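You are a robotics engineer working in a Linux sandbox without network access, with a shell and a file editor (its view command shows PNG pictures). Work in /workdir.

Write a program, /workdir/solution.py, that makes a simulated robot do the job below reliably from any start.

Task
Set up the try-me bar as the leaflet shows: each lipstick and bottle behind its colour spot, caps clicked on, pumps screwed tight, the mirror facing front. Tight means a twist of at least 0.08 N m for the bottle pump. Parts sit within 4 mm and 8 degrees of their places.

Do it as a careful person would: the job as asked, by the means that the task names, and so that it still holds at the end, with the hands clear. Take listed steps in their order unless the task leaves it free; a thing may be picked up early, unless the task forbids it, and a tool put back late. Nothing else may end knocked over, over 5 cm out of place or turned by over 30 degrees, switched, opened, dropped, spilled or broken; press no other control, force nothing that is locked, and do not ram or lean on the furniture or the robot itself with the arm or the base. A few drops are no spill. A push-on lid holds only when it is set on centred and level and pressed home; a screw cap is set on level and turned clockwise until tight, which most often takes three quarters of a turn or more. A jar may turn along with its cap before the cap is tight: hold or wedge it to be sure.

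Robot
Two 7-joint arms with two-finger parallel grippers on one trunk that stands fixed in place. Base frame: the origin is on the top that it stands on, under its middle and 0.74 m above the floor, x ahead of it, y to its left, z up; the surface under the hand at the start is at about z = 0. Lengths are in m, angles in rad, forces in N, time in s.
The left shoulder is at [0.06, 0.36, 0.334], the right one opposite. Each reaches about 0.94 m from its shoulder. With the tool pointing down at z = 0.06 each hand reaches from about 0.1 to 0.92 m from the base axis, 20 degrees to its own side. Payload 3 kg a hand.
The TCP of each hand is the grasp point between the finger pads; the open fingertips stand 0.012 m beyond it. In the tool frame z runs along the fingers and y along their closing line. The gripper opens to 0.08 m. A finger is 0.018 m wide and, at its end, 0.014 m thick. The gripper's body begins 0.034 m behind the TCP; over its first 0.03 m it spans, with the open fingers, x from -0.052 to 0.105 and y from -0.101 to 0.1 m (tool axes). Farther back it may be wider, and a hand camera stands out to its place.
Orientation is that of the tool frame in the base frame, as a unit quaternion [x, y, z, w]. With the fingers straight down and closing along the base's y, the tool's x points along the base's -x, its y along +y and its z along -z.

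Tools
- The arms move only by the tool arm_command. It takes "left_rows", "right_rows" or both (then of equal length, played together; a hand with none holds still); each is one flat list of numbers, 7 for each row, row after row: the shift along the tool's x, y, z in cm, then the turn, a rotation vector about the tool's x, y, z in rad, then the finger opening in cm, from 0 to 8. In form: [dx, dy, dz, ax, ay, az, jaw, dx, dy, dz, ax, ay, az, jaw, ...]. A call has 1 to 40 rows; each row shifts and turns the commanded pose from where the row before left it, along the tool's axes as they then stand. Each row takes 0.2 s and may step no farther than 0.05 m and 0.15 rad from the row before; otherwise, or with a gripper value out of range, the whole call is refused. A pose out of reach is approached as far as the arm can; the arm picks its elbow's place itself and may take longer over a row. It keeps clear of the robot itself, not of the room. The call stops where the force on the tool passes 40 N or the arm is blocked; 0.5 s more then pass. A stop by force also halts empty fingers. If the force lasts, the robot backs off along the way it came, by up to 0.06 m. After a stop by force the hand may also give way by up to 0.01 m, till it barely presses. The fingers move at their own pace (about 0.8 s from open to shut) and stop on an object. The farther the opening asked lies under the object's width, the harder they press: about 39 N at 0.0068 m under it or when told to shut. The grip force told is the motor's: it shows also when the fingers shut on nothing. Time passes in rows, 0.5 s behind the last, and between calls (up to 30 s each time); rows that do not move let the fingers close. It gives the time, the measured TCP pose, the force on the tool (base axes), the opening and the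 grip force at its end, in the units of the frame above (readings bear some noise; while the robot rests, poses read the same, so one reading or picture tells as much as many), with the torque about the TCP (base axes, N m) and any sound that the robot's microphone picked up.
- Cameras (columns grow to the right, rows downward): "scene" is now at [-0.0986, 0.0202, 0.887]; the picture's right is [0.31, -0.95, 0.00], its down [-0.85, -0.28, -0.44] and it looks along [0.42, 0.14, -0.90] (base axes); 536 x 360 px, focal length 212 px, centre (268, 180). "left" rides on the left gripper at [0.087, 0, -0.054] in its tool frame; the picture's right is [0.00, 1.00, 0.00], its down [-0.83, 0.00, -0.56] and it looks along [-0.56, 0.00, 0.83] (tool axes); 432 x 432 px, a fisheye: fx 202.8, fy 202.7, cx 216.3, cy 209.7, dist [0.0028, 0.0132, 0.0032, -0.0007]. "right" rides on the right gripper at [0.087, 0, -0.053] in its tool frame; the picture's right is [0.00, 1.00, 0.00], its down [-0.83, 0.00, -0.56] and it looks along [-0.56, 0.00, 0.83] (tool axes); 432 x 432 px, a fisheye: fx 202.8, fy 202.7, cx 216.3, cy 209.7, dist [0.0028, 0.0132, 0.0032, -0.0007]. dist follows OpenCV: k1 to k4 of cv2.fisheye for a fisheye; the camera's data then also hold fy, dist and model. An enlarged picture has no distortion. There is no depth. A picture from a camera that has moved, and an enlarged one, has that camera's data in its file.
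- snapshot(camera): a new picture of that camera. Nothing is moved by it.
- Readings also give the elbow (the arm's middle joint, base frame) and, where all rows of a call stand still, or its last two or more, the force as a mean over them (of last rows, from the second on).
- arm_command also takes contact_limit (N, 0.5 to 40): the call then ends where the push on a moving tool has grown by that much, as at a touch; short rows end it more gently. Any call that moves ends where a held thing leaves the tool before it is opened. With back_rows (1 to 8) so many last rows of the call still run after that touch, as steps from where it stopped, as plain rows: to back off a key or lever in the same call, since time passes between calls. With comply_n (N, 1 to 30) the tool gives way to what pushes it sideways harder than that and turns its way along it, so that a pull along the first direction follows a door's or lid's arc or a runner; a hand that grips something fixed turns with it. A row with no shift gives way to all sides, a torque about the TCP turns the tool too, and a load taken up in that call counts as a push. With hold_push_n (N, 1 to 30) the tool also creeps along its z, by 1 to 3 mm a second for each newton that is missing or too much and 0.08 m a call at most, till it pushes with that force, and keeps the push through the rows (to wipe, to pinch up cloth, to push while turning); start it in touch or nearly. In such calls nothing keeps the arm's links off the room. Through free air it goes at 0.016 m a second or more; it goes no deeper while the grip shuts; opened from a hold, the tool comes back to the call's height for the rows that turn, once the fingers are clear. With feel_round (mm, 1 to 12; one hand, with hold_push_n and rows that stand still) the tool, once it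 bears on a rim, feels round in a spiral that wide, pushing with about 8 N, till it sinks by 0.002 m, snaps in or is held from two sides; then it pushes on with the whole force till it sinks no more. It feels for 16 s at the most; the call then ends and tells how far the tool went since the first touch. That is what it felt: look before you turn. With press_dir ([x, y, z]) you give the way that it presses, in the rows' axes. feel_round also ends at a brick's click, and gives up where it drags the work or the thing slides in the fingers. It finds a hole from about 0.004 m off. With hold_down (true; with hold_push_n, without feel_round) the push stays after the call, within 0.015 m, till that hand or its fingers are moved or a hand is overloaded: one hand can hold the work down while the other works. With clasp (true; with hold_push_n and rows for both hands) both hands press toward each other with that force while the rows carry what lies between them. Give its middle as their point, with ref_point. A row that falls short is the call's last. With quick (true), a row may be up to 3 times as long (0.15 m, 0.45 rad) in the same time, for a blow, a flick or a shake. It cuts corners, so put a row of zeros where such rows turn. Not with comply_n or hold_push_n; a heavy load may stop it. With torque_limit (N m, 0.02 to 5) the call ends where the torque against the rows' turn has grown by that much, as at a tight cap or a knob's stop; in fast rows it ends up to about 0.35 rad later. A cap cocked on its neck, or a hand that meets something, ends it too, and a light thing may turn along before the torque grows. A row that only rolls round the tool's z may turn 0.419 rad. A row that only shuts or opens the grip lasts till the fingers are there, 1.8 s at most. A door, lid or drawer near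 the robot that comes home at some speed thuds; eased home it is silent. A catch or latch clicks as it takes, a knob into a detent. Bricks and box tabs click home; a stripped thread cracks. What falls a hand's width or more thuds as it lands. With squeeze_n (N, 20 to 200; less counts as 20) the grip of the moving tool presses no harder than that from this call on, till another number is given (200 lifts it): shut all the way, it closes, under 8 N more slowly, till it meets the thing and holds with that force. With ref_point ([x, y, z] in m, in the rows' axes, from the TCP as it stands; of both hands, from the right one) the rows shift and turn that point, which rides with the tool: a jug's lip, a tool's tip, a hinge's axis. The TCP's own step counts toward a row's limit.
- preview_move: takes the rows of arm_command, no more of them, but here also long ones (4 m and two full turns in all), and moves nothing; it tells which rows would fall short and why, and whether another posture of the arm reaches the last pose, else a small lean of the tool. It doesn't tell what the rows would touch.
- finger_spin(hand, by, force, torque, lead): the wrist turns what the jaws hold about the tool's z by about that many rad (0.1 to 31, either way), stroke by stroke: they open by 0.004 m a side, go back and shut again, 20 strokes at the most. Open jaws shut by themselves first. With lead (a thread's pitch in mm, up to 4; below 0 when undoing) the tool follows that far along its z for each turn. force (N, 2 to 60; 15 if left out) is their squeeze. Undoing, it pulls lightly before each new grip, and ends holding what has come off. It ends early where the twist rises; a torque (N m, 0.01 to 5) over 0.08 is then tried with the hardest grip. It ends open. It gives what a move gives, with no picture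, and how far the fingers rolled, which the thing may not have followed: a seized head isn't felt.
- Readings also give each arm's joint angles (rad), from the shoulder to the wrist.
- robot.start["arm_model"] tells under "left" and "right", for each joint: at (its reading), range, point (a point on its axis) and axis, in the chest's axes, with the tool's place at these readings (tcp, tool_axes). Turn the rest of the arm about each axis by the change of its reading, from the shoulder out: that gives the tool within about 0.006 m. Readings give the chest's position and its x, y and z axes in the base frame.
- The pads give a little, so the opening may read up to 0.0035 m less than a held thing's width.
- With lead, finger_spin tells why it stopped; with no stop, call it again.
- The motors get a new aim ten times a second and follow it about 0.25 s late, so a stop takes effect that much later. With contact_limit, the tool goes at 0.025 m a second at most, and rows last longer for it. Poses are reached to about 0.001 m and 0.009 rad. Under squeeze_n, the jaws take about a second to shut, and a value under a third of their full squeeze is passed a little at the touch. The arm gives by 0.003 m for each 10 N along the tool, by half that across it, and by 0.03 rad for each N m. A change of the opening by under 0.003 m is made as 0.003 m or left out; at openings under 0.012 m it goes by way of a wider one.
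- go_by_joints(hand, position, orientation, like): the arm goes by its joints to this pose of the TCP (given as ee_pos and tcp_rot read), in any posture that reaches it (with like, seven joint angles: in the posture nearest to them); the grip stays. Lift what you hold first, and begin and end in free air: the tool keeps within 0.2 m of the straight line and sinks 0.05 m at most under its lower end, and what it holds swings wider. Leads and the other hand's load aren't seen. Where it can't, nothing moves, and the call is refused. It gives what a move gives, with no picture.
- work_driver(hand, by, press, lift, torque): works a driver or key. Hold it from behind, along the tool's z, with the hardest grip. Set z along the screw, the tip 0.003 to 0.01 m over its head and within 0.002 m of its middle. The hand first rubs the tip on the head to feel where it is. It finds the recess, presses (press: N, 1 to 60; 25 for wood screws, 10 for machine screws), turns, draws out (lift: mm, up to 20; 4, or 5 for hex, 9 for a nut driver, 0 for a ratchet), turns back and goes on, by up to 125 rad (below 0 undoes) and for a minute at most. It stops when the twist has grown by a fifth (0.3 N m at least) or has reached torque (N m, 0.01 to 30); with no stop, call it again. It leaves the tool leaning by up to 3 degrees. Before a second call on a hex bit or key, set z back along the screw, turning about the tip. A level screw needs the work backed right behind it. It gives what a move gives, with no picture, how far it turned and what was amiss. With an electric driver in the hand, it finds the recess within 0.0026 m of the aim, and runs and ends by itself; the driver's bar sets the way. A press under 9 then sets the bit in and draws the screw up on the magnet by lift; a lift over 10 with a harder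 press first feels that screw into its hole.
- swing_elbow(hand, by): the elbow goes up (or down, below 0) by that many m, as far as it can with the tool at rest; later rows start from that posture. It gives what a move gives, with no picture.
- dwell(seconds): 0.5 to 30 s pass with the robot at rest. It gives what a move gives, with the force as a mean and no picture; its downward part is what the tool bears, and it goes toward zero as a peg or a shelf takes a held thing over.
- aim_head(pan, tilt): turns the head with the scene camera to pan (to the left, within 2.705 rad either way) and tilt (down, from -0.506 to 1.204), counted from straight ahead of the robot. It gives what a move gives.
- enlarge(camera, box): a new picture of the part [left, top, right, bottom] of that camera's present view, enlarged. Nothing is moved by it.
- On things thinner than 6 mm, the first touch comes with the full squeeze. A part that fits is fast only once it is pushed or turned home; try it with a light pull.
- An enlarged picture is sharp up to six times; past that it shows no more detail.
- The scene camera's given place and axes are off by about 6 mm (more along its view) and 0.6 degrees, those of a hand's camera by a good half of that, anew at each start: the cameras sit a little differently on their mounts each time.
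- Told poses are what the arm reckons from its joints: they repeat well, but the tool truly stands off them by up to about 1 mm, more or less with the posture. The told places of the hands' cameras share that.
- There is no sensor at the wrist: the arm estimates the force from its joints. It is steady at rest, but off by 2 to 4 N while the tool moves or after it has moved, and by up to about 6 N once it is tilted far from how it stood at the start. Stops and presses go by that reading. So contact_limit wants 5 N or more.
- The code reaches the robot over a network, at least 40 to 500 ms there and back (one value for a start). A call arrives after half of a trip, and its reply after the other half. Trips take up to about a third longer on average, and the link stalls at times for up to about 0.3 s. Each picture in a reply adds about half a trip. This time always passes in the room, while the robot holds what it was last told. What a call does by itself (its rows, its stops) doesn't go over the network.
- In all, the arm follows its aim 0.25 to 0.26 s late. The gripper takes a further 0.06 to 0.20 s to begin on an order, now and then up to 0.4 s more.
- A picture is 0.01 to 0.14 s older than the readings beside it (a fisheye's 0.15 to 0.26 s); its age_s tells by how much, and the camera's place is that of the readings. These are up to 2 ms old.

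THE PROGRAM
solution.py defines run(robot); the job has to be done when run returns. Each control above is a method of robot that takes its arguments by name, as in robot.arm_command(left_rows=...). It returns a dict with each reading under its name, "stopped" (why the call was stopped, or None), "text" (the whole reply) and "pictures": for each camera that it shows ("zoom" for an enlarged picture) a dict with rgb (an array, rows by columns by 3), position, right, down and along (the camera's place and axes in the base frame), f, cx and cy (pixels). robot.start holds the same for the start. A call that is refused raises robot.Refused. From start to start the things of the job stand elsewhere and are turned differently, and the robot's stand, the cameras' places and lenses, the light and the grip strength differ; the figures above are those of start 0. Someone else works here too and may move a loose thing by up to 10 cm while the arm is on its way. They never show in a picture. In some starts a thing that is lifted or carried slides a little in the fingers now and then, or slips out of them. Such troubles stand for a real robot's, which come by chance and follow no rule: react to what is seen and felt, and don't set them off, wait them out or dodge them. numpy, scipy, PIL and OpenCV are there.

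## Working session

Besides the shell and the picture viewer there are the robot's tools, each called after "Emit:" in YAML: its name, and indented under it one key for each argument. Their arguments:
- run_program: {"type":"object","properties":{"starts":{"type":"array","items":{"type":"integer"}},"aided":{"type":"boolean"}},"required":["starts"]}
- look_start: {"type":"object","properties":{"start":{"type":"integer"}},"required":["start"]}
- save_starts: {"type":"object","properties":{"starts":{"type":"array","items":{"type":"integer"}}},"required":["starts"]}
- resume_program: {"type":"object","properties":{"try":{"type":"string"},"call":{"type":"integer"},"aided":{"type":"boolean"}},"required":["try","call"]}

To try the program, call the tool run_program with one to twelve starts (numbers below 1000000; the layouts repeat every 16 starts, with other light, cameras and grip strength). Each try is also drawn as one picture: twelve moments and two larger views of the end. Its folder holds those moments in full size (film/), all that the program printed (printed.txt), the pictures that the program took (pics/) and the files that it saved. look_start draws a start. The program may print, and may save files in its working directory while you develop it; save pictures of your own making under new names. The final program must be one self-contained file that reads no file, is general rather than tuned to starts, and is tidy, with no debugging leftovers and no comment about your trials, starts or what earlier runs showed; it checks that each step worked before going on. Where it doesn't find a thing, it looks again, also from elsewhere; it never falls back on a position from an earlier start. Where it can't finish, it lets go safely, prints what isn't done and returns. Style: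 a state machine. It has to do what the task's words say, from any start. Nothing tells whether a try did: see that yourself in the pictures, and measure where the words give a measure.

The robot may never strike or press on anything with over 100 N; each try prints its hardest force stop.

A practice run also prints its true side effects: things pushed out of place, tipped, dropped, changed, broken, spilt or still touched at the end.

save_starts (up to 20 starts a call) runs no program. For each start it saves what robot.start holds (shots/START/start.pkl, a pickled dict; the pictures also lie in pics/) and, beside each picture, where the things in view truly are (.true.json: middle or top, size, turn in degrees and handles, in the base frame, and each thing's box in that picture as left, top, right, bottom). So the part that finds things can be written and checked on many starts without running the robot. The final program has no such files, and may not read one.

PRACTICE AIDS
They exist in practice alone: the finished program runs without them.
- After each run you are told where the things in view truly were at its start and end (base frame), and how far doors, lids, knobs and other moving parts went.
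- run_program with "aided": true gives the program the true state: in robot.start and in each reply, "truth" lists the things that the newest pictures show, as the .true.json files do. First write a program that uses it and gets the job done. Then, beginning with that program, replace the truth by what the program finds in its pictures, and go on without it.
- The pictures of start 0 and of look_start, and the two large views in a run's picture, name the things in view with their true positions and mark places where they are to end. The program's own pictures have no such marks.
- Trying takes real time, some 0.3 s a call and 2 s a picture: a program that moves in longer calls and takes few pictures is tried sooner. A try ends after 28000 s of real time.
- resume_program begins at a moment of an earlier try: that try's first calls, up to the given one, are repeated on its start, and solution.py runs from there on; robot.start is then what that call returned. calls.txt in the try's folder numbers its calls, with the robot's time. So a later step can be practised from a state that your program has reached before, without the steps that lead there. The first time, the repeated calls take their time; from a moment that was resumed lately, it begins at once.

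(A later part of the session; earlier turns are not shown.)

Emit:
run_program:
  starts: [100,101,102,103,104,105,106,107,108,109,110,111]

```text
start 100: the program ran to its end; ended at 1500 s after 654 calls; force stops 0; side effects: none; picture: runs/025_start100/film.png
truly, at the start (base frame, m): try-me bar middle [0.35, -0.01, 0.016], turned -111.0 degrees; ruby tester lipstick middle [0.332, 0.275, 0.035], turned 94.0 degrees; coral tester lipstick middle [0.148, 0.077, 0.035], turned -130.0 degrees; petal tester lipstick middle [0.268, 0.183, 0.035], turned -60.0 degrees; plum tester lipstick middle [0.155, 0.145, 0.035], turned -63.0 degrees; buff tester bottle middle [0.321, -0.366, 0.037], turned -93.0 degrees; pecan tester bottle middle [0.439, -0.21, 0.037], turned -72.0 degrees; tester mirror middle [0.43, 0.274, 0.067], turned -81.0 degrees; swab pot middle [0.455, -0.301, 0.039], turned 84.0 degrees; bottle pump middle [0.285, -0.214, 0.052], turned -98.0 degrees; bottle pump middle [0.276, -0.278, 0.052], turned -98.0 degrees; broad security case middle [0.395, -0.44, 0.038], turned -86.0 degrees; mirror rest middle [0.427, 0.273, 0.011], turned -81.0 degrees; try-me bar leaflet middle [0.593, 0.026, 0.133], turned -91.0 degrees; pump holder middle [0.28, -0.246, 0.028], turned -98.0 degrees; tall security case middle [0.285, -0.46, 0.054], turned -84.0 degrees
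truly, at the end (base frame, m): try-me bar middle [0.35, -0.01, 0.016], turned -111.0 degrees; ruby tester lipstick middle [0.36, 0.092, 0.051], turned -111.0 degrees; coral tester lipstick middle [0.336, 0.03, 0.051], turned -21.0 degrees; petal tester lipstick middle [0.312, -0.03, 0.051], turned -111.0 degrees; plum tester lipstick middle [0.288, -0.093, 0.051], turned -111.0 degrees; buff tester bottle middle [0.428, 0.079, 0.047], turned -110.0 degrees; pecan tester bottle middle [0.404, 0.018, 0.047], turned -109.0 degrees; tester mirror middle [0.387, -0.063, 0.073], turned -111.0 degrees; swab pot middle [0.346, -0.129, 0.051], turned 48.0 degrees; lipstick cap middle [0.312, -0.03, 0.073], turned 16.0 degrees; lipstick cap middle [0.36, 0.092, 0.073], turned 26.0 degrees; lipstick cap middle [0.288, -0.093, 0.073], turned -47.0 degrees; lipstick cap middle [0.336, 0.03, 0.073], turned 24.0 degrees; bottle pump middle [0.428, 0.079, 0.068], turned 145.0 degrees; bottle pump middle [0.404, 0.018, 0.068], turned 45.0 degrees
The try-me bar is set up.

start 101: the program ran to its end; ended at 1441 s after 695 calls; force stops 0; side effects: none; picture: runs/025_start101/film.png
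truly, at the start (base frame, m): try-me bar middle [0.325, 0.063, 0.016], turned -95.0 degrees; ruby tester lipstick middle [0.363, 0.247, 0.035], turned -75.0 degrees; coral tester lipstick middle [0.217, 0.28, 0.035], turned -103.0 degrees; petal tester lipstick middle [0.443, 0.16, 0.035], turned -85.0 degrees; plum tester lipstick middle [0.292, 0.387, 0.035], turned -81.0 degrees; buff tester bottle middle [0.326, -0.249, 0.037], turned -112.0 degrees; pecan tester bottle middle [0.292, -0.184, 0.037], turned -55.0 degrees; tester mirror middle [0.467, 0.358, 0.067], turned -76.0 degrees; swab pot middle [0.404, -0.149, 0.039], turned 164.0 degrees; lipstick cap middle [0.17, 0.221, 0.021], turned 7.0 degrees; lipstick cap middle [0.196, 0.171, 0.021], turned 125.0 degrees; lipstick cap middle [0.158, 0.082, 0.021], turned 72.0 degrees; lipstick cap middle [0.114, 0.09, 0.021], turned 53.0 degrees; bottle pump middle [0.171, -0.152, 0.052], turned -53.0 degrees; bottle pump middle [0.209, -0.203, 0.052], turned -53.0 degrees; try-me bar leaflet middle [0.581, 0.058, 0.133], turned -87.0 degrees
truly, at the end (base frame, m): try-me bar middle [0.325, 0.063, 0.016], turned -95.0 degrees; ruby tester lipstick middle [0.306, 0.163, 0.051], turned -5.0 degrees; coral tester lipstick middle [0.3, 0.099, 0.051], turned 85.0 degrees; petal tester lipstick middle [0.294, 0.032, 0.051], turned -95.0 degrees; plum tester lipstick middle [0.288, -0.033, 0.051], turned 85.0 degrees; buff tester bottle middle [0.375, 0.171, 0.047], turned -94.0 degrees; pecan tester bottle middle [0.369, 0.105, 0.047], turned -4.0 degrees; tester mirror middle [0.373, 0.022, 0.073], turned -95.0 degrees; swab pot middle [0.354, -0.053, 0.051], turned 160.0 degrees; lipstick cap middle [0.294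, 0.032, 0.073], turned -107.0 degrees; lipstick cap middle [0.3, 0.099, 0.073], turned 123.0 degrees; lipstick cap middle [0.288, -0.033, 0.073], turned -95.0 degrees; lipstick cap middle [0.306, 0.163, 0.073], turned -39.0 degrees; bottle pump middle [0.375, 0.171, 0.068], turned 179.0 degrees; bottle pump middle [0.369, 0.105, 0.068], turned 26.0 degrees; shipping label middle [0.17, 0.74, 0.075], turned -90.0 degrees
The try-me bar is set up.

start 102: the simulator could not run this start; take another

start 103: the simulator could not run this start; take another

start 104: the program ran to its end; ended at 1882 s after 845 calls; force stops 0; side effects: none; picture: runs/025_start104/film.png
truly, at the start (base frame, m): try-me bar middle [0.391, 0.019, 0.016], turned -87.0 degrees; ruby tester lipstick middle [0.435, 0.333, 0.035], turned -43.0 degrees; coral tester lipstick middle [0.339, 0.219, 0.035], turned -108.0 degrees; petal tester lipstick middle [0.446, 0.216, 0.035], turned -60.0 degrees; plum tester lipstick middle [0.247, 0.215, 0.035], turned -66.0 degrees; buff tester bottle middle [0.407, -0.254, 0.037], turned -88.0 degrees; pecan tester bottle middle [0.41, -0.195, 0.037], turned -61.0 degrees; tester mirror middle [0.307, 0.444, 0.067], turned -68.0 degrees; swab pot middle [0.506, -0.217, 0.039], turned 93.0 degrees; lipstick cap middle [0.198, 0.107, 0.021], turned 113.0 degrees; lipstick cap middle [0.2, -0.005, 0.021], turned 118.0 degrees; lipstick cap middle [0.246, 0.064, 0.021], turned -1.0 degrees; lipstick cap middle [0.243, -0.132, 0.021], turned 121.0 degrees; bottle pump middle [0.283, -0.199, 0.052], turned -64.0 degrees; bottle pump middle [0.311, -0.257, 0.052], turned -64.0 degrees; broad security case middle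 [0.445, -0.39, 0.038], turned -86.0 degrees
truly, at the end (base frame, m): try-me bar middle [0.391, 0.019, 0.016], turned -87.0 degrees; ruby tester lipstick middle [0.357, 0.117, 0.051], turned 3.0 degrees; coral tester lipstick middle [0.361, 0.051, 0.051], turned 3.0 degrees; petal tester lipstick middle [0.365, -0.016, 0.051], turned -87.0 degrees; plum tester lipstick middle [0.368, -0.081, 0.051], turned -87.0 degrees; buff tester bottle middle [0.424, 0.134, 0.047], turned -86.0 degrees; pecan tester bottle middle [0.428, 0.068, 0.047], turned 95.0 degrees; tester mirror middle [0.443, -0.013, 0.073], turned -86.0 degrees; swab pot middle [0.437, -0.09, 0.051], turned 103.0 degrees; lipstick cap middle [0.365, -0.016, 0.073], turned 59.0 degrees; lipstick cap middle [0.368, -0.081, 0.073], turned 88.0 degrees; lipstick cap middle [0.357, 0.117, 0.073], turned -1.0 degrees; lipstick cap middle [0.361, 0.051, 0.073], turned -163.0 degrees; bottle pump middle [0.424, 0.134, 0.068], turned 173.0 degrees; bottle pump middle [0.428, 0.068, 0.068], turned 170.0 degrees
carry: the right hand has lost what it held
The try-me bar is set up.

start 105: the simulator could not run this start; take another

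start 106: the program ran to its end; ended at 1375 s after 646 calls; force stops 0; side effects: none; picture: runs/025_start106/film.png
truly, at the start (base frame, m): try-me bar middle [0.357, 0.045, 0.016], turned -85.0 degrees; ruby tester lipstick middle [0.385, 0.309, 0.035], turned -37.0 degrees; coral tester lipstick middle [0.426, 0.303, 0.035], turned -175.0 degrees; petal tester lipstick middle [0.31, 0.247, 0.035], turned -80.0 degrees; plum tester lipstick middle [0.224, 0.338, 0.035], turned -109.0 degrees; buff tester bottle middle [0.437, -0.307, 0.037], turned -79.0 degrees; pecan tester bottle middle [0.431, -0.215, 0.037], turned -91.0 degrees; tester mirror middle [0.347, 0.471, 0.067], turned -74.0 degrees; swab pot middle [0.522, -0.199, 0.039], turned 108.0 degrees; lipstick cap middle [0.255, -0.146, 0.021], turned 86.0 degrees; bottle pump middle [0.342, -0.188, 0.052], turned -112.0 degrees; bottle pump middle [0.318, -0.247, 0.052], turned -112.0 degrees; try-me bar leaflet middle [0.57, 0.078, 0.133], turned -86.0 degrees; broad security case middle [0.445, -0.39, 0.038], turned -86.0 degrees; mirror rest middle [0.344, 0.471, 0.011], turned -74.0 degrees; pump holder middle [0.33, -0.218, 0.028], turned -112.0 degrees
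truly, at the end (base frame, m): try-me bar middle [0.357, 0.045, 0.016], turned -85.0 degrees; ruby tester lipstick middle [0.32, 0.141, 0.051], turned 6.0 degrees; coral tester lipstick middle [0.326, 0.076, 0.051], turned -175.0 degrees; petal tester lipstick middle [0.332, 0.01, 0.051], turned -175.0 degrees; plum tester lipstick middle [0.338, -0.056, 0.051], turned -175.0 degrees; buff tester bottle middle [0.387, 0.16, 0.047], turned -83.0 degrees; pecan tester bottle middle [0.393, 0.095, 0.047], turned 96.0 degrees; tester mirror middle [0.412, 0.015, 0.073], turned -85.0 degrees; swab pot middle [0.406, -0.063, 0.051], turned 83.0 degrees; lipstick cap middle [0.332, 0.01, 0.073], turned -53.0 degrees; lipstick cap middle [0.338, -0.056, 0.073], turned -159.0 degrees; lipstick cap middle [0.326, 0.076, 0.073], turned -62.0 degrees; lipstick cap middle [0.32, 0.141, 0.073], turned -73.0 degrees; bottle pump middle [0.393, 0.095, 0.068], turned 170.0 degrees; bottle pump middle [0.387, 0.16, 0.068], turned 96.0 degrees
The try-me bar is set up.

start 107: the program ran to its end; ended at 1366 s after 623 calls; force stops 0; side effects: none; picture: runs/025_start107/film.png
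truly, at the start (base frame, m): try-me bar middle [0.333, 0.006, 0.016], turned -94.0 degrees; ruby tester lipstick middle [0.419, 0.192, 0.035], turned -64.0 degrees; coral tester lipstick middle [0.253, 0.242, 0.035], turned -66.0 degrees; petal tester lipstick middle [0.351, 0.23, 0.035], turned -114.0 degrees; plum tester lipstick middle [0.183, 0.127, 0.035], turned -172.0 degrees; buff tester bottle middle [0.279, -0.22, 0.037], turned 85.0 degrees; pecan tester bottle middle [0.41, -0.184, 0.037], turned -107.0 degrees; tester mirror middle [0.285, 0.406, 0.067], turned -76.0 degrees; swab pot middle [0.455, -0.246, 0.039], turned -117.0 degrees; lipstick cap middle [0.163, 0.024, 0.021], turned 119.0 degrees; lipstick cap middle [0.221, 0.046, 0.021], turned 90.0 degrees; lipstick cap middle [0.162, -0.054, 0.021], turned 107.0 degrees; lipstick cap middle [0.118, -0.076, 0.021], turned 104.0 degrees; bottle pump middle [0.192, -0.18, 0.052], turned -108.0 degrees; bottle pump middle [0.172, -0.241, 0.052], turned -108.0 degrees; try-me bar leaflet middle [0.579, 0.051, 0.133], turned -90.0 degrees
truly, at the end (base frame, m): try-me bar middle [0.333, 0.006, 0.016], turned -94.0 degrees; ruby tester lipstick middle [0.312, 0.106, 0.051], turned 86.0 degrees; coral tester lipstick middle [0.307, 0.041, 0.051], turned 86.0 degrees; petal tester lipstick middle [0.303, -0.025, 0.051], turned 86.0 degrees; plum tester lipstick middle [0.298, -0.09, 0.051], turned 176.0 degrees; buff tester bottle middle [0.38, 0.115, 0.047], turned 177.0 degrees; pecan tester bottle middle [0.376, 0.049, 0.047], turned 86.0 degrees; tester mirror middle [0.382, -0.033, 0.073], turned -94.0 degrees; swab pot middle [0.364, -0.109, 0.051], turned -120.0 degrees; lipstick cap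 middle [0.303, -0.025, 0.073], turned -98.0 degrees; lipstick cap middle [0.307, 0.041, 0.073], turned 83.0 degrees; lipstick cap middle [0.298, -0.09, 0.073], turned 71.0 degrees; lipstick cap middle [0.312, 0.106, 0.073], turned -65.0 degrees; bottle pump middle [0.38, 0.115, 0.068], turned 28.0 degrees; bottle pump middle [0.376, 0.049, 0.068], turned -167.0 degrees
The try-me bar is set up.

start 108: the program ran to its end; ended at 1289 s after 609 calls; force stops 0; side effects: none; picture: runs/025_start108/film.png
truly, at the start (base frame, m): try-me bar middle [0.369, 0.055, 0.016], turned -85.0 degrees; ruby tester lipstick middle [0.464, 0.237, 0.035], turned -68.0 degrees; coral tester lipstick middle [0.246, 0.227, 0.035], turned -136.0 degrees; petal tester lipstick middle [0.401, 0.272, 0.035], turned -105.0 degrees; plum tester lipstick middle [0.299, 0.264, 0.035], turned -5.0 degrees; buff tester bottle middle [0.344, -0.186, 0.037], turned -101.0 degrees; pecan tester bottle middle [0.419, -0.188, 0.037], turned -89.0 degrees; tester mirror middle [0.477, 0.428, 0.067], turned -93.0 degrees; swab pot middle [0.574, -0.225, 0.039], turned 62.0 degrees; lipstick cap middle [0.228, 0.143, 0.021], turned 116.0 degrees; lipstick cap middle [0.204, 0.064, 0.021], turned 105.0 degrees; lipstick cap middle [0.214, 0.018, 0.021], turned 93.0 degrees; lipstick cap middle [0.221, -0.071, 0.021], turned 103.0 degrees; bottle pump middle [0.227, -0.137, 0.052], turned -109.0 degrees; bottle pump middle [0.206, -0.198, 0.052], turned -109.0 degrees; try-me bar leaflet middle [0.614, 0.063, 0.133], turned -84.0 degrees
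truly, at the end (base frame, m): try-me bar middle [0.369, 0.055, 0.016], turned -85.0 degrees; ruby tester lipstick middle [0.334, 0.151, 0.051], turned -85.0 degrees; coral tester lipstick middle [0.339, 0.086, 0.051], turned 95.0 degrees; petal tester lipstick middle [0.345, 0.019, 0.051], turned 5.0 degrees; plum tester lipstick middle [0.349, -0.046, 0.051], turned -175.0 degrees; buff tester bottle middle [0.4, 0.17, 0.047], turned -174.0 degrees; pecan tester bottle middle [0.406, 0.104, 0.047], turned -84.0 degrees; tester mirror middle [0.426, 0.024, 0.073], turned -85.0 degrees; swab pot middle [0.418, -0.054, 0.051], turned 36.0 degrees; lipstick cap middle [0.349, -0.046, 0.073], turned 122.0 degrees; lipstick cap middle [0.345, 0.019, 0.073], turned -24.0 degrees; lipstick cap middle [0.339, 0.086, 0.073], turned 155.0 degrees; lipstick cap middle [0.334, 0.151, 0.073], turned 35.0 degrees; bottle pump middle [0.4, 0.17, 0.068], turned 36.0 degrees; bottle pump middle [0.406, 0.104, 0.068], turned -8.0 degrees; shipping label middle [0.22, 0.69, 0.075], turned -90.0 degrees
The try-me bar is set up.

start 109: the program ran to its end; ended at 3197 s after 1278 calls; force stops 0; side effects: none; picture: runs/025_start109/film.png
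truly, at the start (base frame, m): try-me bar middle [0.305, 0.061, 0.016], turned -90.0 degrees; ruby tester lipstick middle [0.345, 0.367, 0.035], turned -94.0 degrees; coral tester lipstick middle [0.302, 0.312, 0.035], turned -129.0 degrees; petal tester lipstick middle [0.423, 0.26, 0.035], turned -86.0 degrees; plum tester lipstick middle [0.229, 0.272, 0.035], turned 61.0 degrees; buff tester bottle middle [0.36, -0.22, 0.037], turned -87.0 degrees; pecan tester bottle middle [0.427, -0.043, 0.037], turned -59.0 degrees; tester mirror middle [0.285, 0.478, 0.067], turned -80.0 degrees; swab pot middle [0.431, -0.157, 0.039], turned 111.0 degrees; lipstick cap middle [0.181, 0.085, 0.021], turned 75.0 degrees; lipstick cap middle [0.159, -0.009, 0.021], turned 70.0 degrees; bottle pump middle [0.259, -0.134, 0.052], turned -73.0 degrees; bottle pump middle [0.278, -0.195, 0.052], turned -73.0 degrees; try-me bar leaflet middle [0.588, 0.109, 0.133], turned -92.0 degrees; mirror rest middle [0.281, 0.478, 0.011], turned -80.0 degrees; broad security case middle [0.395, -0.34, 0.038], turned -86.0 degrees
truly, at the end (base frame, m): try-me bar middle [0.305, 0.061, 0.016], turned -90.0 degrees; ruby tester lipstick middle [0.277, 0.16, 0.051], turned 180.0 degrees; coral tester lipstick middle [0.277, 0.094, 0.051], turned -1.0 degrees; petal tester lipstick middle [0.277, 0.028, 0.051], turned -90.0 degrees; plum tester lipstick middle [0.277, -0.039, 0.051], turned 0.0 degrees; buff tester bottle middle [0.345, 0.173, 0.047], turned -90.0 degrees; pecan tester bottle middle [0.345, 0.106, 0.047], turned -89.0 degrees; tester mirror middle [0.212, 0.465, 0.016], turned -79.0 degrees; swab pot middle [0.344, -0.052, 0.051], turned 111.0 degrees; lipstick cap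 middle [0.277, 0.028, 0.073], turned -109.0 degrees; lipstick cap middle [0.277, 0.16, 0.073], turned -64.0 degrees; lipstick cap middle [0.277, -0.039, 0.073], turned 77.0 degrees; lipstick cap middle [0.277, 0.094, 0.073], turned -70.0 degrees; bottle pump middle [0.345, 0.106, 0.068], turned 32.0 degrees; bottle pump middle [0.345, 0.173, 0.068], turned 135.0 degrees; shipping label middle [0.17, 0.74, 0.075], turned -90.0 degrees
carry: the left hand has lost what it held
verify: the mirror is no longer in its place
verify: the mirror is no longer in its place
examine: the mirror is not in sight
verify: the mirror is no longer in its place
verify: the mirror is no longer in its place
verify: the mirror is no longer in its place
verify: the mirror is no longer in its place
examine: the mirror is not in sight
verify: the mirror is no longer in its place
verify: the mirror is no longer in its place
Not done: mirror

start 110: the program ran to its end; ended at 4028 s after 1540 calls; force stops 0; side effects: none; picture: runs/025_start110/film.png
truly, at the start (base frame, m): try-me bar middle [0.367, 0.017, 0.016], turned -92.0 degrees; ruby tester lipstick middle [0.386, 0.346, 0.035], turned -88.0 degrees; coral tester lipstick middle [0.276, 0.275, 0.035], turned -138.0 degrees; petal tester lipstick middle [0.302, 0.2, 0.035], turned 51.0 degrees; plum tester lipstick middle [0.38, 0.261, 0.035], turned 74.0 degrees; buff tester bottle middle [0.412, -0.261, 0.037], turned -90.0 degrees; pecan tester bottle middle [0.394, -0.172, 0.037], turned -86.0 degrees; tester mirror middle [0.426, 0.443, 0.067], turned -94.0 degrees; swab pot middle [0.523, -0.137, 0.039], turned -84.0 degrees; lipstick cap middle [0.161, 0.082, 0.021], turned -74.0 degrees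; lipstick cap middle [0.246, 0.085, 0.021], turned 62.0 degrees; lipstick cap middle [0.247, 0.033, 0.021], turned 74.0 degrees; lipstick cap middle [0.192, -0.063, 0.021], turned 114.0 degrees; bottle pump middle [0.323, -0.178, 0.052], turned -108.0 degrees; bottle pump middle [0.303, -0.239, 0.052], turned -108.0 degrees; try-me bar leaflet middle [0.611, 0.114, 0.133], turned -94.0 degrees
truly, at the end (base frame, m): try-me bar middle [0.367, 0.017, 0.016], turned -92.0 degrees; ruby tester lipstick middle [0.343, 0.117, 0.051], turned 88.0 degrees; coral tester lipstick middle [0.34, 0.052, 0.051], turned 88.0 degrees; petal tester lipstick middle [0.366, 0.503, 0.01], turned 178.0 degrees; plum tester lipstick middle [0.336, -0.081, 0.051], turned -92.0 degrees; buff tester bottle middle [0.411, 0.128, 0.047], turned 89.0 degrees; pecan tester bottle middle [0.409, 0.062, 0.047], turned 90.0 degrees; tester mirror middle [0.418, -0.021, 0.073], turned -92.0 degrees; swab pot middle [0.404, -0.096, 0.051], turned -176.0 degrees; lipstick cap middle [0.366, 0.525, 0.01], turned 180.0 degrees; lipstick cap middle [0.343, 0.117, 0.073], turned 58.0 degrees; lipstick cap middle [0.34, 0.052, 0.073], turned 114.0 degrees; lipstick cap middle [0.336, -0.081, 0.073], turned -95.0 degrees; bottle pump middle [0.409, 0.062, 0.068], turned 165.0 degrees; bottle pump middle [0.411, 0.128, 0.068], turned 135.0 degrees
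carry: the left hand has lost what it held
reach: the hand met something beside the ruby lipstick
inspect: the cap is off its place
examine: the petal lipstick is not in sight
examine: the petal lipstick is not in sight
set_down: the cap meets something above the table
set_down: the cap meets something above the table
set_down: the cap meets something above the table
set_down: the cap meets something above the table
set_down: the cap meets something above the table
set_down: the cap meets something above the table
set_down: the cap meets something above the table
set_down: the cap meets something above the table
set_down: the cap meets something above the table
set_down: the cap meets something above the table
choose: the petal lipstick is not in sight, or not in reach
choose: the petal lipstick is not in sight, or not in reach
choose: the petal lipstick is not in sight, or not in reach
Not done: petal lipstick, cap of the petal lipstick

start 111: the program ran to its end; ended at 1440 s after 627 calls; force stops 0; side effects: none; picture: runs/025_start111/film.png
truly, at the start (base frame, m): try-me bar middle [0.327, 0.017, 0.016], turned -92.0 degrees; ruby tester lipstick middle [0.358, 0.317, 0.035], turned -74.0 degrees; coral tester lipstick middle [0.201, 0.173, 0.035], turned -133.0 degrees; petal tester lipstick middle [0.325, 0.192, 0.035], turned -91.0 degrees; plum tester lipstick middle [0.222, 0.234, 0.035], turned -78.0 degrees; buff tester bottle middle [0.512, -0.255, 0.037], turned 33.0 degrees; pecan tester bottle middle [0.37, -0.201, 0.037], turned -50.0 degrees; tester mirror middle [0.281, 0.355, 0.067], turned -97.0 degrees; swab pot middle [0.41, -0.27, 0.039], turned 108.0 degrees; lipstick cap middle [0.116, 0.03, 0.021],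 turned 82.0 degrees; lipstick cap middle [0.173, 0.065, 0.021], turned 69.0 degrees; lipstick cap middle [0.176, 0.021, 0.021], turned -35.0 degrees; lipstick cap middle [0.11, -0.034, 0.021], turned -122.0 degrees; bottle pump middle [0.294, -0.194, 0.052], turned -95.0 degrees; bottle pump middle [0.289, -0.258, 0.052], turned -95.0 degrees; try-me bar leaflet middle [0.525, 0.07, 0.133], turned -87.0 degrees
truly, at the end (base frame, m): try-me bar middle [0.327, 0.017, 0.016], turned -92.0 degrees; ruby tester lipstick middle [0.303, 0.117, 0.051], turned 88.0 degrees; coral tester lipstick middle [0.3, 0.051, 0.051], turned 178.0 degrees; petal tester lipstick middle [0.298, -0.015, 0.051], turned -2.0 degrees; plum tester lipstick middle [0.297, -0.08, 0.051], turned 178.0 degrees; buff tester bottle middle [0.37, 0.128, 0.047], turned 0.0 degrees; pecan tester bottle middle [0.369, 0.062, 0.047], turned -1.0 degrees; tester mirror middle [0.375, -0.019, 0.072], turned -92.0 degrees; swab pot middle [0.364, -0.096, 0.051], turned 106.0 degrees; lipstick cap middle [0.303, 0.117, 0.073], turned 113.0 degrees; lipstick cap middle [0.298, -0.015, 0.073], turned -161.0 degrees; lipstick cap middle [0.3, 0.051, 0.073], turned 79.0 degrees; lipstick cap middle [0.297, -0.08, 0.073], turned 131.0 degrees; bottle pump middle [0.37, 0.128, 0.068], turned 150.0 degrees; bottle pump middle [0.369, 0.062, 0.068], turned 150.0 degrees
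The try-me bar is set up.
```

```bash
cd /workdir; wc -l src/*.py; ls runs | tail -20; ls dev
```

```text
   196 src/p1_geom.py
   252 src/p2_view.py
   242 src/p3_arm.py
   103 src/p4_things.py
   364 src/p5_find.py
   302 src/p6_plan.py
   539 src/p7_job.py
  1998 total
024_start36
024_start37
024_start38
024_start39
024_start40
024_start41
024_start42
024_start43
025_start100
025_start101
025_start102
025_start103
025_start104
025_start105
025_start106
025_start107
025_start108
025_start109
025_start110
025_start111
base0.py
build.sh
c1.py
c2.py
c3.py
c4.py
c5.py
c6.py
c7.py
c8.py
c9.py
cal0.py
cal1.pkl
cal1.py
cal2.py
cal3.py
cal4.py
cal5.py
cal6.py
cases
cases.py
cl.py
crop.py
cross.py
cs.py
data.py
dbg.py
dep.py
dims.py
dims2.py
drop1.py
drop2.py
e1.py
e2.py
e3.py
ed.py
ed1.py
ed2.py
ed3.py
ed4.py
ed5.py
ed6.py
ed7.py
ed8.py
ed9.py
exp1.py
exp2.py
exp3.py
f1.py
f2.py
f3.py
f4.py
f5.py
f6.py
f7.py
f8.py
fall.py
fall2.py
falls.py
fk.py
fp2.py
fplan.py
g1.py
held.py
insp.py
kin.py
lay.py
log.py
mc.out
mc.py
mcv.py
old
pl.py
plan1.py
pres.py
rel.py
seats.py
show.py
sim.py
slide.py
spots.py
sub.py
t1.py
t2.py
t3.py
t4.py
t5.py
tiles.py
util.py
watch.py
```

```bash
cd /workdir; cat src/p1*.py src/p2*.py
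```

```text
"""Sets up the try-me bar: bottles, pumps, swab pot and mirror, lipsticks, caps.

Lengths are in metres, angles in radians, poses are 4x4 matrices in the base frame.
"""
import copy
import enum
import functools
import itertools
from dataclasses import dataclass, replace

import cv2
import numpy as np
from scipy import ndimage
from scipy.optimize import least_squares, linear_sum_assignment
from scipy.spatial.transform import Rotation

MM = 1e-3
DEG = np.pi / 180


# ---------------------------------------------------------------- poses

def pose(position=(0, 0, 0), turn=(0, 0, 0)):
    """The pose with this position and this rotation vector."""
    T = np.eye(4)
    T[:3, :3] = Rotation.from_rotvec(np.array(turn, float)).as_matrix()
    T[:3, 3] = position
    return T


def upright(x=0.0, y=0.0, z=0.0, yaw=0.0):
    return pose((x, y, z), (0, 0, yaw))


def raised(T, by):
    return upright(z=by) @ T


def inverse(T):
    return np.linalg.inv(T)


def apply(T, points):
    return np.asarray(points) @ T[:3, :3].T + T[:3, 3]


def turn_of(T):
    return Rotation.from_matrix(T[:3, :3]).as_rotvec()


def yaw_of(T):
    return np.arctan2(T[1, 0], T[0, 0])


def lean_of(T):
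    return np.arccos(np.clip(T[2, 2], -1, 1))


def norm(v):
    return np.sqrt(np.einsum("...i,...i", v, v))


def unit(v):
    return v / np.maximum(norm(v), 1e-12)[..., None]


def wrapped(angle, period=2 * np.pi):
    return (angle + period / 2) % period - period / 2


def gap(A, B):
    """The level distance between two poses."""
    return norm(A[:2, 3] - B[:2, 3])


# ---------------------------------------------------------------- shapes

def corners_of(low, high):
    return np.array(list(itertools.product(*zip(low, high))))


def line(a, b, step):
    """Points and tangents along a straight edge."""
    a, b = np.array(a, float), np.array(b, float)
    n = int(np.clip(norm(b - a) / step, 5, 24))
    share = (np.arange(n)[:, None] + 1) / (n + 1)
    return a + share * (b - a), np.tile(unit(b - a), (n, 1))


def circle(x, y, z, radius, step):
    """Points and tangents along a level circle."""
    a = np.linspace(0, 2 * np.pi, max(12, int(2 * np.pi * radius / step)), endpoint=False)
    return (np.c_[x + radius * np.cos(a), y + radius * np.sin(a), z + 0 * a],
            np.c_[-np.sin(a), np.cos(a), 0 * a])


class Block:
    """A box with level faces; its sizes are given in mm."""

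    def __init__(self, width, depth, low, high, x=0, y=0):
        self.middle = np.array([x, y, (low + high) / 2]) * MM
        self.half = np.array([width, depth, high - low]) * MM / 2

    def distance(self, points):
        q = np.abs(points - self.middle) - self.half
        return norm(np.maximum(q, 0)) + np.minimum(q.max(-1), 0)

    def edges(self, eye, step):
        signs = [np.array(s) for s in itertools.product((-1, 1), repeat=3)]
        return [line(self.middle + a * self.half, self.middle + b * self.half, step)
                for a, b in itertools.combinations(signs, 2)
                if (a != b).sum() == 1 and (self.half[2] > 0 or a[2] == b[2] == 1)]

    def skin(self, step):
        ticks = [np.linspace(-half, half, int(2 * half / step) + 2) for half in self.half]
        faces = [np.meshgrid(*(t[[0, -1]] if k == axis else t for k, t in enumerate(ticks))) for axis in range(3)]
        return self.middle + np.concatenate([np.stack(face, -1).reshape(-1, 3) for face in faces])


class Round(Block):
    """An upright cylinder; its sizes are given in mm."""

    def __init__(self, diameter, low, high, x=0, y=0):
        super().__init__(diameter, diameter, low, high, x, y)

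    def distance(self, points):
        p = points - self.middle
        q = np.stack([norm(p[..., :2]), np.abs(p[..., 2])], -1) - self.half[1:]
        return norm(np.maximum(q, 0)) + np.minimum(q.max(-1), 0)

    def edges(self, eye, step):
        (x, y, z), (radius, _, half) = self.middle, self.half
        edges = [circle(x, y, level, radius, step) for level in {z - half, z + half}]
        away = np.hypot(eye[0] - x, eye[1] - y)
        if half > 0 and away > 1.2 * radius:
            for side in (-1, 1):
                a = np.arctan2(eye[1] - y, eye[0] - x) + side * np.arccos(radius / away)
                u, v = x + radius * np.cos(a), y + radius * np.sin(a)
                edges.append(line((u, v, z - half), (u, v, z + half), step))
        return edges

    def skin(self, step):
        p = super().skin(step) - self.middle
        return self.middle + np.c_[unit(p[:, :2]) * np.abs(p[:, :2]).max(1)[:, None], p[:, 2]]


class Shape:
    """Solids with sharp edges, flat marks on them, and soft solids that only take up room.

    The origin is in the middle of the foot; period is the turn after which it looks the same (0: round).
    One that wobbles stands in a slot, where it may lean a little about its x axis.
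    """

    def __init__(self, solids, marks=(), soft=(), period=2 * np.pi, step=1.5 * MM, wobbles=False):
        self.drawn = [*solids, *marks]
        self.solids = [*solids, *soft]
        self.period, self.step, self.wobbles = period, step, wobbles
        self.low = np.min([s.middle - s.half for s in self.solids], 0)
        self.high = np.max([s.middle + s.half for s in self.solids], 0)
        self.middle = (self.low + self.high) / 2
        self.corners = corners_of(self.low, self.high)

    def distance(self, points):
        return np.min([s.distance(points) for s in self.solids], 0)

    def shows_yaw(self, T):
        return self.period > 0 or np.sin(lean_of(T)) > 0.5

    def around(self, T, margin):
        """The corners of a box that holds the shape in the pose T, with a margin."""
        return apply(T, corners_of(self.low - margin, self.high + margin))

    @functools.lru_cache
    def skin(self, step):
        """Points all over its surface, about step apart."""
        return np.concatenate([s.skin(step) for s in self.solids])

    def hides(self, eye, points):
        """Which of the points the shape hides from the eye (all in its own frame)."""
        way = eye - points
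        with np.errstate(divide="ignore", invalid="ignore"):
            a, b = (self.low - points) / way, (self.high - points) / way
        enter, leave = np.minimum(a, b).max(1).clip(0, 1), np.maximum(a, b).min(1).clip(0, 1)
        hidden = leave > enter
        if hidden.any():
            share = enter[hidden, None] + (leave - enter)[hidden, None] * np.linspace(0, 1, 24) ** 1.5
            rays = points[hidden, None] + share[..., None] * way[hidden, None]
            hidden[hidden] = (self.distance(rays) < -0.05 * MM).any(1)
        return hidden

    def edges(self, eye):
        """Points and tangents of the edges that show from the eye."""
        pieces = [piece for s in self.drawn for piece in s.edges(eye, self.step)]
        points, tangents = (np.concatenate(part) for part in zip(*pieces))
        shown = ~self.hides(eye, points)
        return points[shown], tangents[shown]


# ---------------------------------------------------------------- pictures

FAINT_EDGE = 0.012
FINE = (1.2, 0.8, 0.6)


def sample(image, pixels):
    """The image's values at these (column, row) places, interpolated."""
    flat = np.float32(pixels).reshape(-1, 2)
    grid = np.pad(flat, ((0, 512 - len(flat) % 512), (0, 0))).reshape(-1, 512, 2)
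    values = cv2.remap(image, grid, None, cv2.INTER_LINEAR, borderMode=cv2.BORDER_REPLICATE)
    return values.reshape(grid.size // 2, -1)[:len(flat)].reshape(pixels.shape[:-1] + image.shape[2:])


def blurred(image, sigma):
    return cv2.GaussianBlur(np.float32(image), (0, 0), sigma)


def disc(radius):
    return cv2.getStructuringElement(cv2.MORPH_ELLIPSE, (2 * int(radius) + 1,) * 2)


def stitched(pictures):
    """One picture from enlarged pictures that a camera took from one place."""
    f = min(picture["f"] for picture in pictures)
    spans = [(np.array([(0, 0), p["rgb"].shape[1::-1]]) - (p["cx"], p["cy"])) * f / p["f"] for p in pictures]
    low, high = np.min(spans, (0, 1)), np.max(spans, (0, 1))
    total = 0
    for picture, span in zip(pictures, spans):
        scale, rgb = f / picture["f"], picture["rgb"]
        weight = np.outer(*(np.bartlett(n + 2)[1:-1] for n in rgb.shape[:2]))[..., None] ** 2
        warp = np.c_[scale * np.eye(2), span[0] - low + (scale - 1) / 2]
        total += cv2.warpAffine(np.dstack([rgb * weight, weight]), warp, np.int32(high - low))
    nearest = ndimage.distance_transform_edt(total[..., 3] == 0, return_distances=False, return_indices=True)
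    total = total[tuple(nearest)]
    return dict(pictures[0], rgb=total[..., :3] / total[..., 3:], f=f, cx=-low[0], cy=-low[1])


class View:
    """An enlarged picture. mend corrects its camera's told pose; white is the table's colour in it.

    screens lists the shapes, with their poses, that may hide something from it.
    """

    def __init__(self, picture, mend, white):
        self.told = np.eye(4)
        axes = np.array([picture["right"], picture["down"], picture["along"]]).T
        self.told[:3, :3] = Rotation.from_matrix(axes).as_matrix()
        self.told[:3, 3] = picture["position"]
        self.camera, self.white = self.told @ mend, white
        self.f = picture["f"]
        self.centre = np.array([picture["cx"], picture["cy"]]) - 0.5
        self.rgb = blurred(picture["rgb"], 0.8)
        self.tone = np.log(self.rgb + 25)
        self.detail = blurred(norm(blurred(self.tone, 1.0) - blurred(self.tone, 2.5)), 2)
        self.size = np.array(self.rgb.shape[1::-1])
        self.screens, self.grains = [], {}

    @property
    def eye(self):
        return self.camera[:3, 3]

    def behind(self, screens):
        """The same view with more screens."""
        view = copy.copy(self)
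        view.screens = [*self.screens, *screens]
        return view

    def project(self, points):
        q = (points - self.eye) @ self.camera[:3, :3]
        return q[..., :2] / np.maximum(q[..., 2:], 1e-4) * self.f + self.centre

    def on_level(self, pixels, z):
        """Where the rays through these pixels meet the level z."""
        flat = (pixels - self.centre) / self.f
        rays = np.concatenate([flat, np.ones_like(flat[..., :1])], -1) @ self.camera[:3, :3].T
        return self.eye + rays * (z - self.eye[2]) / np.minimum(rays[..., 2:], -1e-4)

    def frames(self, points):
        pixels = self.project(points)
        return ((pixels > 3) & (pixels < self.size - 4)).all(-1)

    def shows(self, points):
        shown = self.frames(points)
        for shape, T in self.screens:
            back = inverse(T)
            shown[shown] = ~shape.hides(apply(back, self.eye), apply(back, points[shown]))
        return shown

    def pixel(self, point):
        """The size of a pixel at this point."""
        return max((point - self.eye) @ self.camera[:3, 2], 0.01) / self.f

    def colours(self, points):
        """The hue in degrees and the depth of the colour seen at these points."""
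        red, green, blue = np.moveaxis(np.log(sample(self.rgb, self.project(points)) / self.white + 0.1), -1, 0)
        a, b = red - green, (red + green - 2 * blue) / np.sqrt(3)
        return np.degrees(np.arctan2(b, a)), np.hypot(a, b)

    def grain(self, sigma):
        """For each pixel, twice the angle of the edge's normal, as a vector that is long at clear edges."""
        sigma = max(round(2 * sigma) / 2, 0.7)
        if sigma not in self.grains:
            soft = blurred(self.tone, sigma) * np.float32(np.hypot(sigma, 1.2) / 10)
            gx, gy = cv2.Sobel(soft, cv2.CV_32F, 1, 0), cv2.Sobel(soft, cv2.CV_32F, 0, 1)
            xx, xy, yy = (np.einsum("ijk,ijk->ij", *pair) for pair in ((gx, gx), (gx, gy), (gy, gy)))
            self.grains[sigma] = np.dstack([xx - yy, 2 * xy]) / (xx + yy + (3 * FAINT_EDGE) ** 2)[..., None] ** 0.85
        return self.grains[sigma]

    def strange(self):
        """Two masks: where the table should show past the screens, and where something else shows there."""
        pixels = np.dstack(np.meshgrid(*(np.arange(2, n - 2, 5) for n in self.size)))
        table = cv2.erode(cv2.resize(np.uint8(self.shows(self.on_level(pixels, 0))), self.size), disc(7))
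        busy = np.uint8(self.detail > 0.011 + np.percentile(self.detail, 30))
        regions, _ = ndimage.label(cv2.morphologyEx(busy, cv2.MORPH_CLOSE, disc(5)) == 0)
        enclosed = np.uint8((regions == 0) | (np.bincount(regions.ravel())[regions] < 4000))
        return np.float32(np.dstack([table, table * cv2.erode(enclosed, disc(2))]))

    def unexplained(self):
        """A mask of the pixels in which none of the screens shows."""
        mask = np.ones(self.size[::-1], np.float32)
        for shape, T in self.screens:
            for solid in shape.solids:
                points = apply(T, solid.skin(10 * MM))
                pixels = self.project(points[(points - self.eye) @ self.camera[:3, 2] > 10 * MM])
                if len(pixels):
                    cv2.fillConvexPoly(mask, cv2.convexHull(np.int32(pixels)), 0)
        return cv2.erode(mask, disc(3))

    def outline(self, shape, T):
        """The shape's visible edge points (own frame), their pixels and their normals there."""
        points, tangents = shape.edges(apply(inverse(T), self.eye))
        shown = self.shows(apply(T, points))
        points, tangents = points[shown], tangents[shown]
        pixels = self.project(apply(T, points))
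        along = self.project(apply(T, points + 0.1 * MM * tangents)) - pixels
        long = norm(along) * self.pixel(T[:3, 3]) > 0.02 * MM
        return points[long], pixels[long], unit(along[long])[:, ::-1] * (1, -1)

    def edges_near(self, pixels, normals, reach):
        """For each pixel, the offset along its normal to the likeliest edge, and that edge's strength."""
        offsets = np.arange(-reach - 1.5, reach + 1.6, 0.5)
        across = pixels[:, None] + offsets[:, None] * normals[:, None]
        aside = normals[:, None, ::-1] * (1, -1)
        profile = np.mean([sample(self.tone, across + k * aside) for k in (-2, -1, 0, 1, 2)], 0)
        slope, offsets = norm(profile[:, 2:] - profile[:, :-2]), offsets[2:-2]
        before, here, after = slope[:, :-2], slope[:, 1:-1], slope[:, 2:]
        peaks = here * ((here >= before) & (here >= after))
        best = (np.sqrt(peaks) * np.exp(-(offsets / reach) ** 2)).argmax(1)
        before, here, after, strength = (a[np.arange(len(best)), best] for a in (before, here, after, peaks))
        finer = 0.25 * (after - before) / np.maximum(2 * here - before - after, 1e-6)
        return offsets[best] + finer.clip(-0.25, 0.25), strength


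def fit_edges(views, shape, T, free=None, reaches=(2, *FINE), axes=None):
    """Moves the shape till its edges lie on the pictures' edges, and returns its pose.

    free marks the shifts and turns that may change, in the frame axes; if these are left out, the
    shape moves as on a table. reaches are the search widths in mm.
    """
    if free is None:
        free = (1, 1, 0, shape.wobbles, 0, shape.shows_yaw(T))
    nudges = np.diag([0.1 * MM] * 3 + [0.003] * 3)[np.flatnonzero(free)]

    def moved(by):
        frame = upright(*apply(T, shape.middle), yaw_of(T)) if axes is None else axes
        return frame @ pose(by[:3], by[3:]) @ inverse(frame) @ T

    for reach in reaches:
        rows, nudged = [], [moved(nudge) for nudge in nudges]
        for view in views:
            points, pixels, normals = view.outline(shape, T)
            if len(points) >= 10:
                width = max(reach * MM / view.pixel(apply(T, points.mean(0))), 2.0)
                offsets, strength = view.edges_near(pixels, normals, width)
                slopes = [((view.project(apply(N, points)) - pixels) * normals).sum(1) for N in nudged]
                rows.append(np.column_stack([strength, offsets / width, *(s / width for s in slopes)]))
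        if not rows:
            break
        rows = np.concatenate(rows)
        strength, offsets, slopes = rows[:, 0], rows[:, 1], rows[:, 2:]
        trust = strength ** 2 / (strength ** 2 + (2 * FAINT_EDGE) ** 2)
        step = np.zeros(len(nudges))
        for spread in (0.7, 0.5, 0.3, 0.3):
            weights = trust / (1 + ((offsets - slopes @ step) / spread) ** 2) ** 2
            step = np.linalg.solve(slopes.T * weights @ slopes + 1e-3 * np.eye(len(nudges)),
                                   slopes.T * weights @ offsets)
        T = moved(step @ nudges)
    return T


def outline_share(views, shape, T):
    """The share of the shape's outline that lies on edges which run the same way."""
    met = [np.zeros(10)]
    for view in views:
        points, pixels, normals = view.outline(shape, T)
        if len(points) >= 10:
            near = max(0.5 * MM / view.pixel(apply(T, points.mean(0))), 1.0)
            offsets, strength = view.edges_near(pixels, normals, 2 * near)
            nx, ny = normals.T
            grain = unit(sample(view.grain(0), pixels + offsets[:, None] * normals))
            alike = (grain * np.c_[nx * nx - ny * ny, 2 * nx * ny]).sum(1) > 0.7
            met.append(alike & (strength > FAINT_EDGE) & (np.abs(offsets) < near))
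    return np.concatenate(met).mean()


def edge_scores(views, shape, T, shifts, blur):
    """For each shift of the pose T, how well the shape's outline meets edges."""
    scores = np.zeros(len(shifts))
    for view in views:
        points, _, normals = view.outline(shape, T)
        if len(points) >= 10:
            nx, ny = normals.T
            met = sample(view.grain(blur / view.pixel(T[:3, 3])), view.project(apply(T, points) + shifts[:, None]))
            scores += (met[..., 0] * (nx * nx - ny * ny) + met[..., 1] * (2 * nx * ny)).clip(0).mean(1)
    return scores


def search_edges(views, shape, guesses, shifts, blur):
    """Of all guessed poses, each moved by all shifts, the one whose outline meets the most edges."""
    scores = np.array([edge_scores(views, shape, T, shifts, blur) for T in guesses])
    guess, shift = np.unravel_index(scores.argmax(), scores.shape)
    return pose(shifts[shift]) @ guesses[guess]


def spread_over(reach, step, u=(1, 0, 0), v=(0, 1, 0)):
    """A grid of shifts along the directions u and v."""
    ticks = np.arange(-round(reach / step), round(reach / step) + 1) * step
    return (ticks[:, None, None] * np.asarray(u) + ticks[None, :, None] * np.asarray(v)).reshape(-1, 3)


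def fit_resting(views, shape, T, reach, turns=(0,)):
    """The pose of a thing that rests within reach of the pose T, turned by about one of the turns."""
    step, middle = np.clip(reach / 8, 0.8 * MM, 4 * MM), pose(apply(T, shape.middle))
    guesses = [middle @ upright(yaw=turn) @ inverse(middle) @ T for turn in (turns if shape.shows_yaw(T) else [0])]
    if shape.wobbles:
        guesses = [guess @ pose(turn=(lean * DEG, 0, 0)) for guess in guesses for lean in np.arange(-6, 7, 1.5)]
    T = search_edges(views, shape, guesses, spread_over(reach, step), step / 2)
    return fit_edges(views, shape, T, reaches=(max(2, step / MM), 1.6, 1.0, 0.6))


def fit_held(view, shape, T):
    """The pose of a thing that hung in the pose T before the camera, and may have slid down since."""
    axes = upright(yaw=yaw_of(view.camera))
    T = fit_edges([view], shape, T, (1, 0, 0, 0, 0, 0), (1.5, 1), axes)
    kept = fit_edges([view], shape, T, (1, 1, 0, shape.wobbles, 0, shape.wobbles), FINE)
    slid = search_edges([view], shape, [T], np.outer(np.arange(-32, 3), (0, 0, 0.5 * MM)), 0.3 * MM)
    slid, free = (fit_edges([view], shape, slid, (1, away, 1, 0, 0, 0), FINE, axes) for away in (0, 1))
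    lower = T[2, 3] - max(slid[2, 3], free[2, 3]) > 1.5 * MM
    return slid if lower and outline_share([view], shape, slid) > outline_share([view], shape, kept) else kept
```

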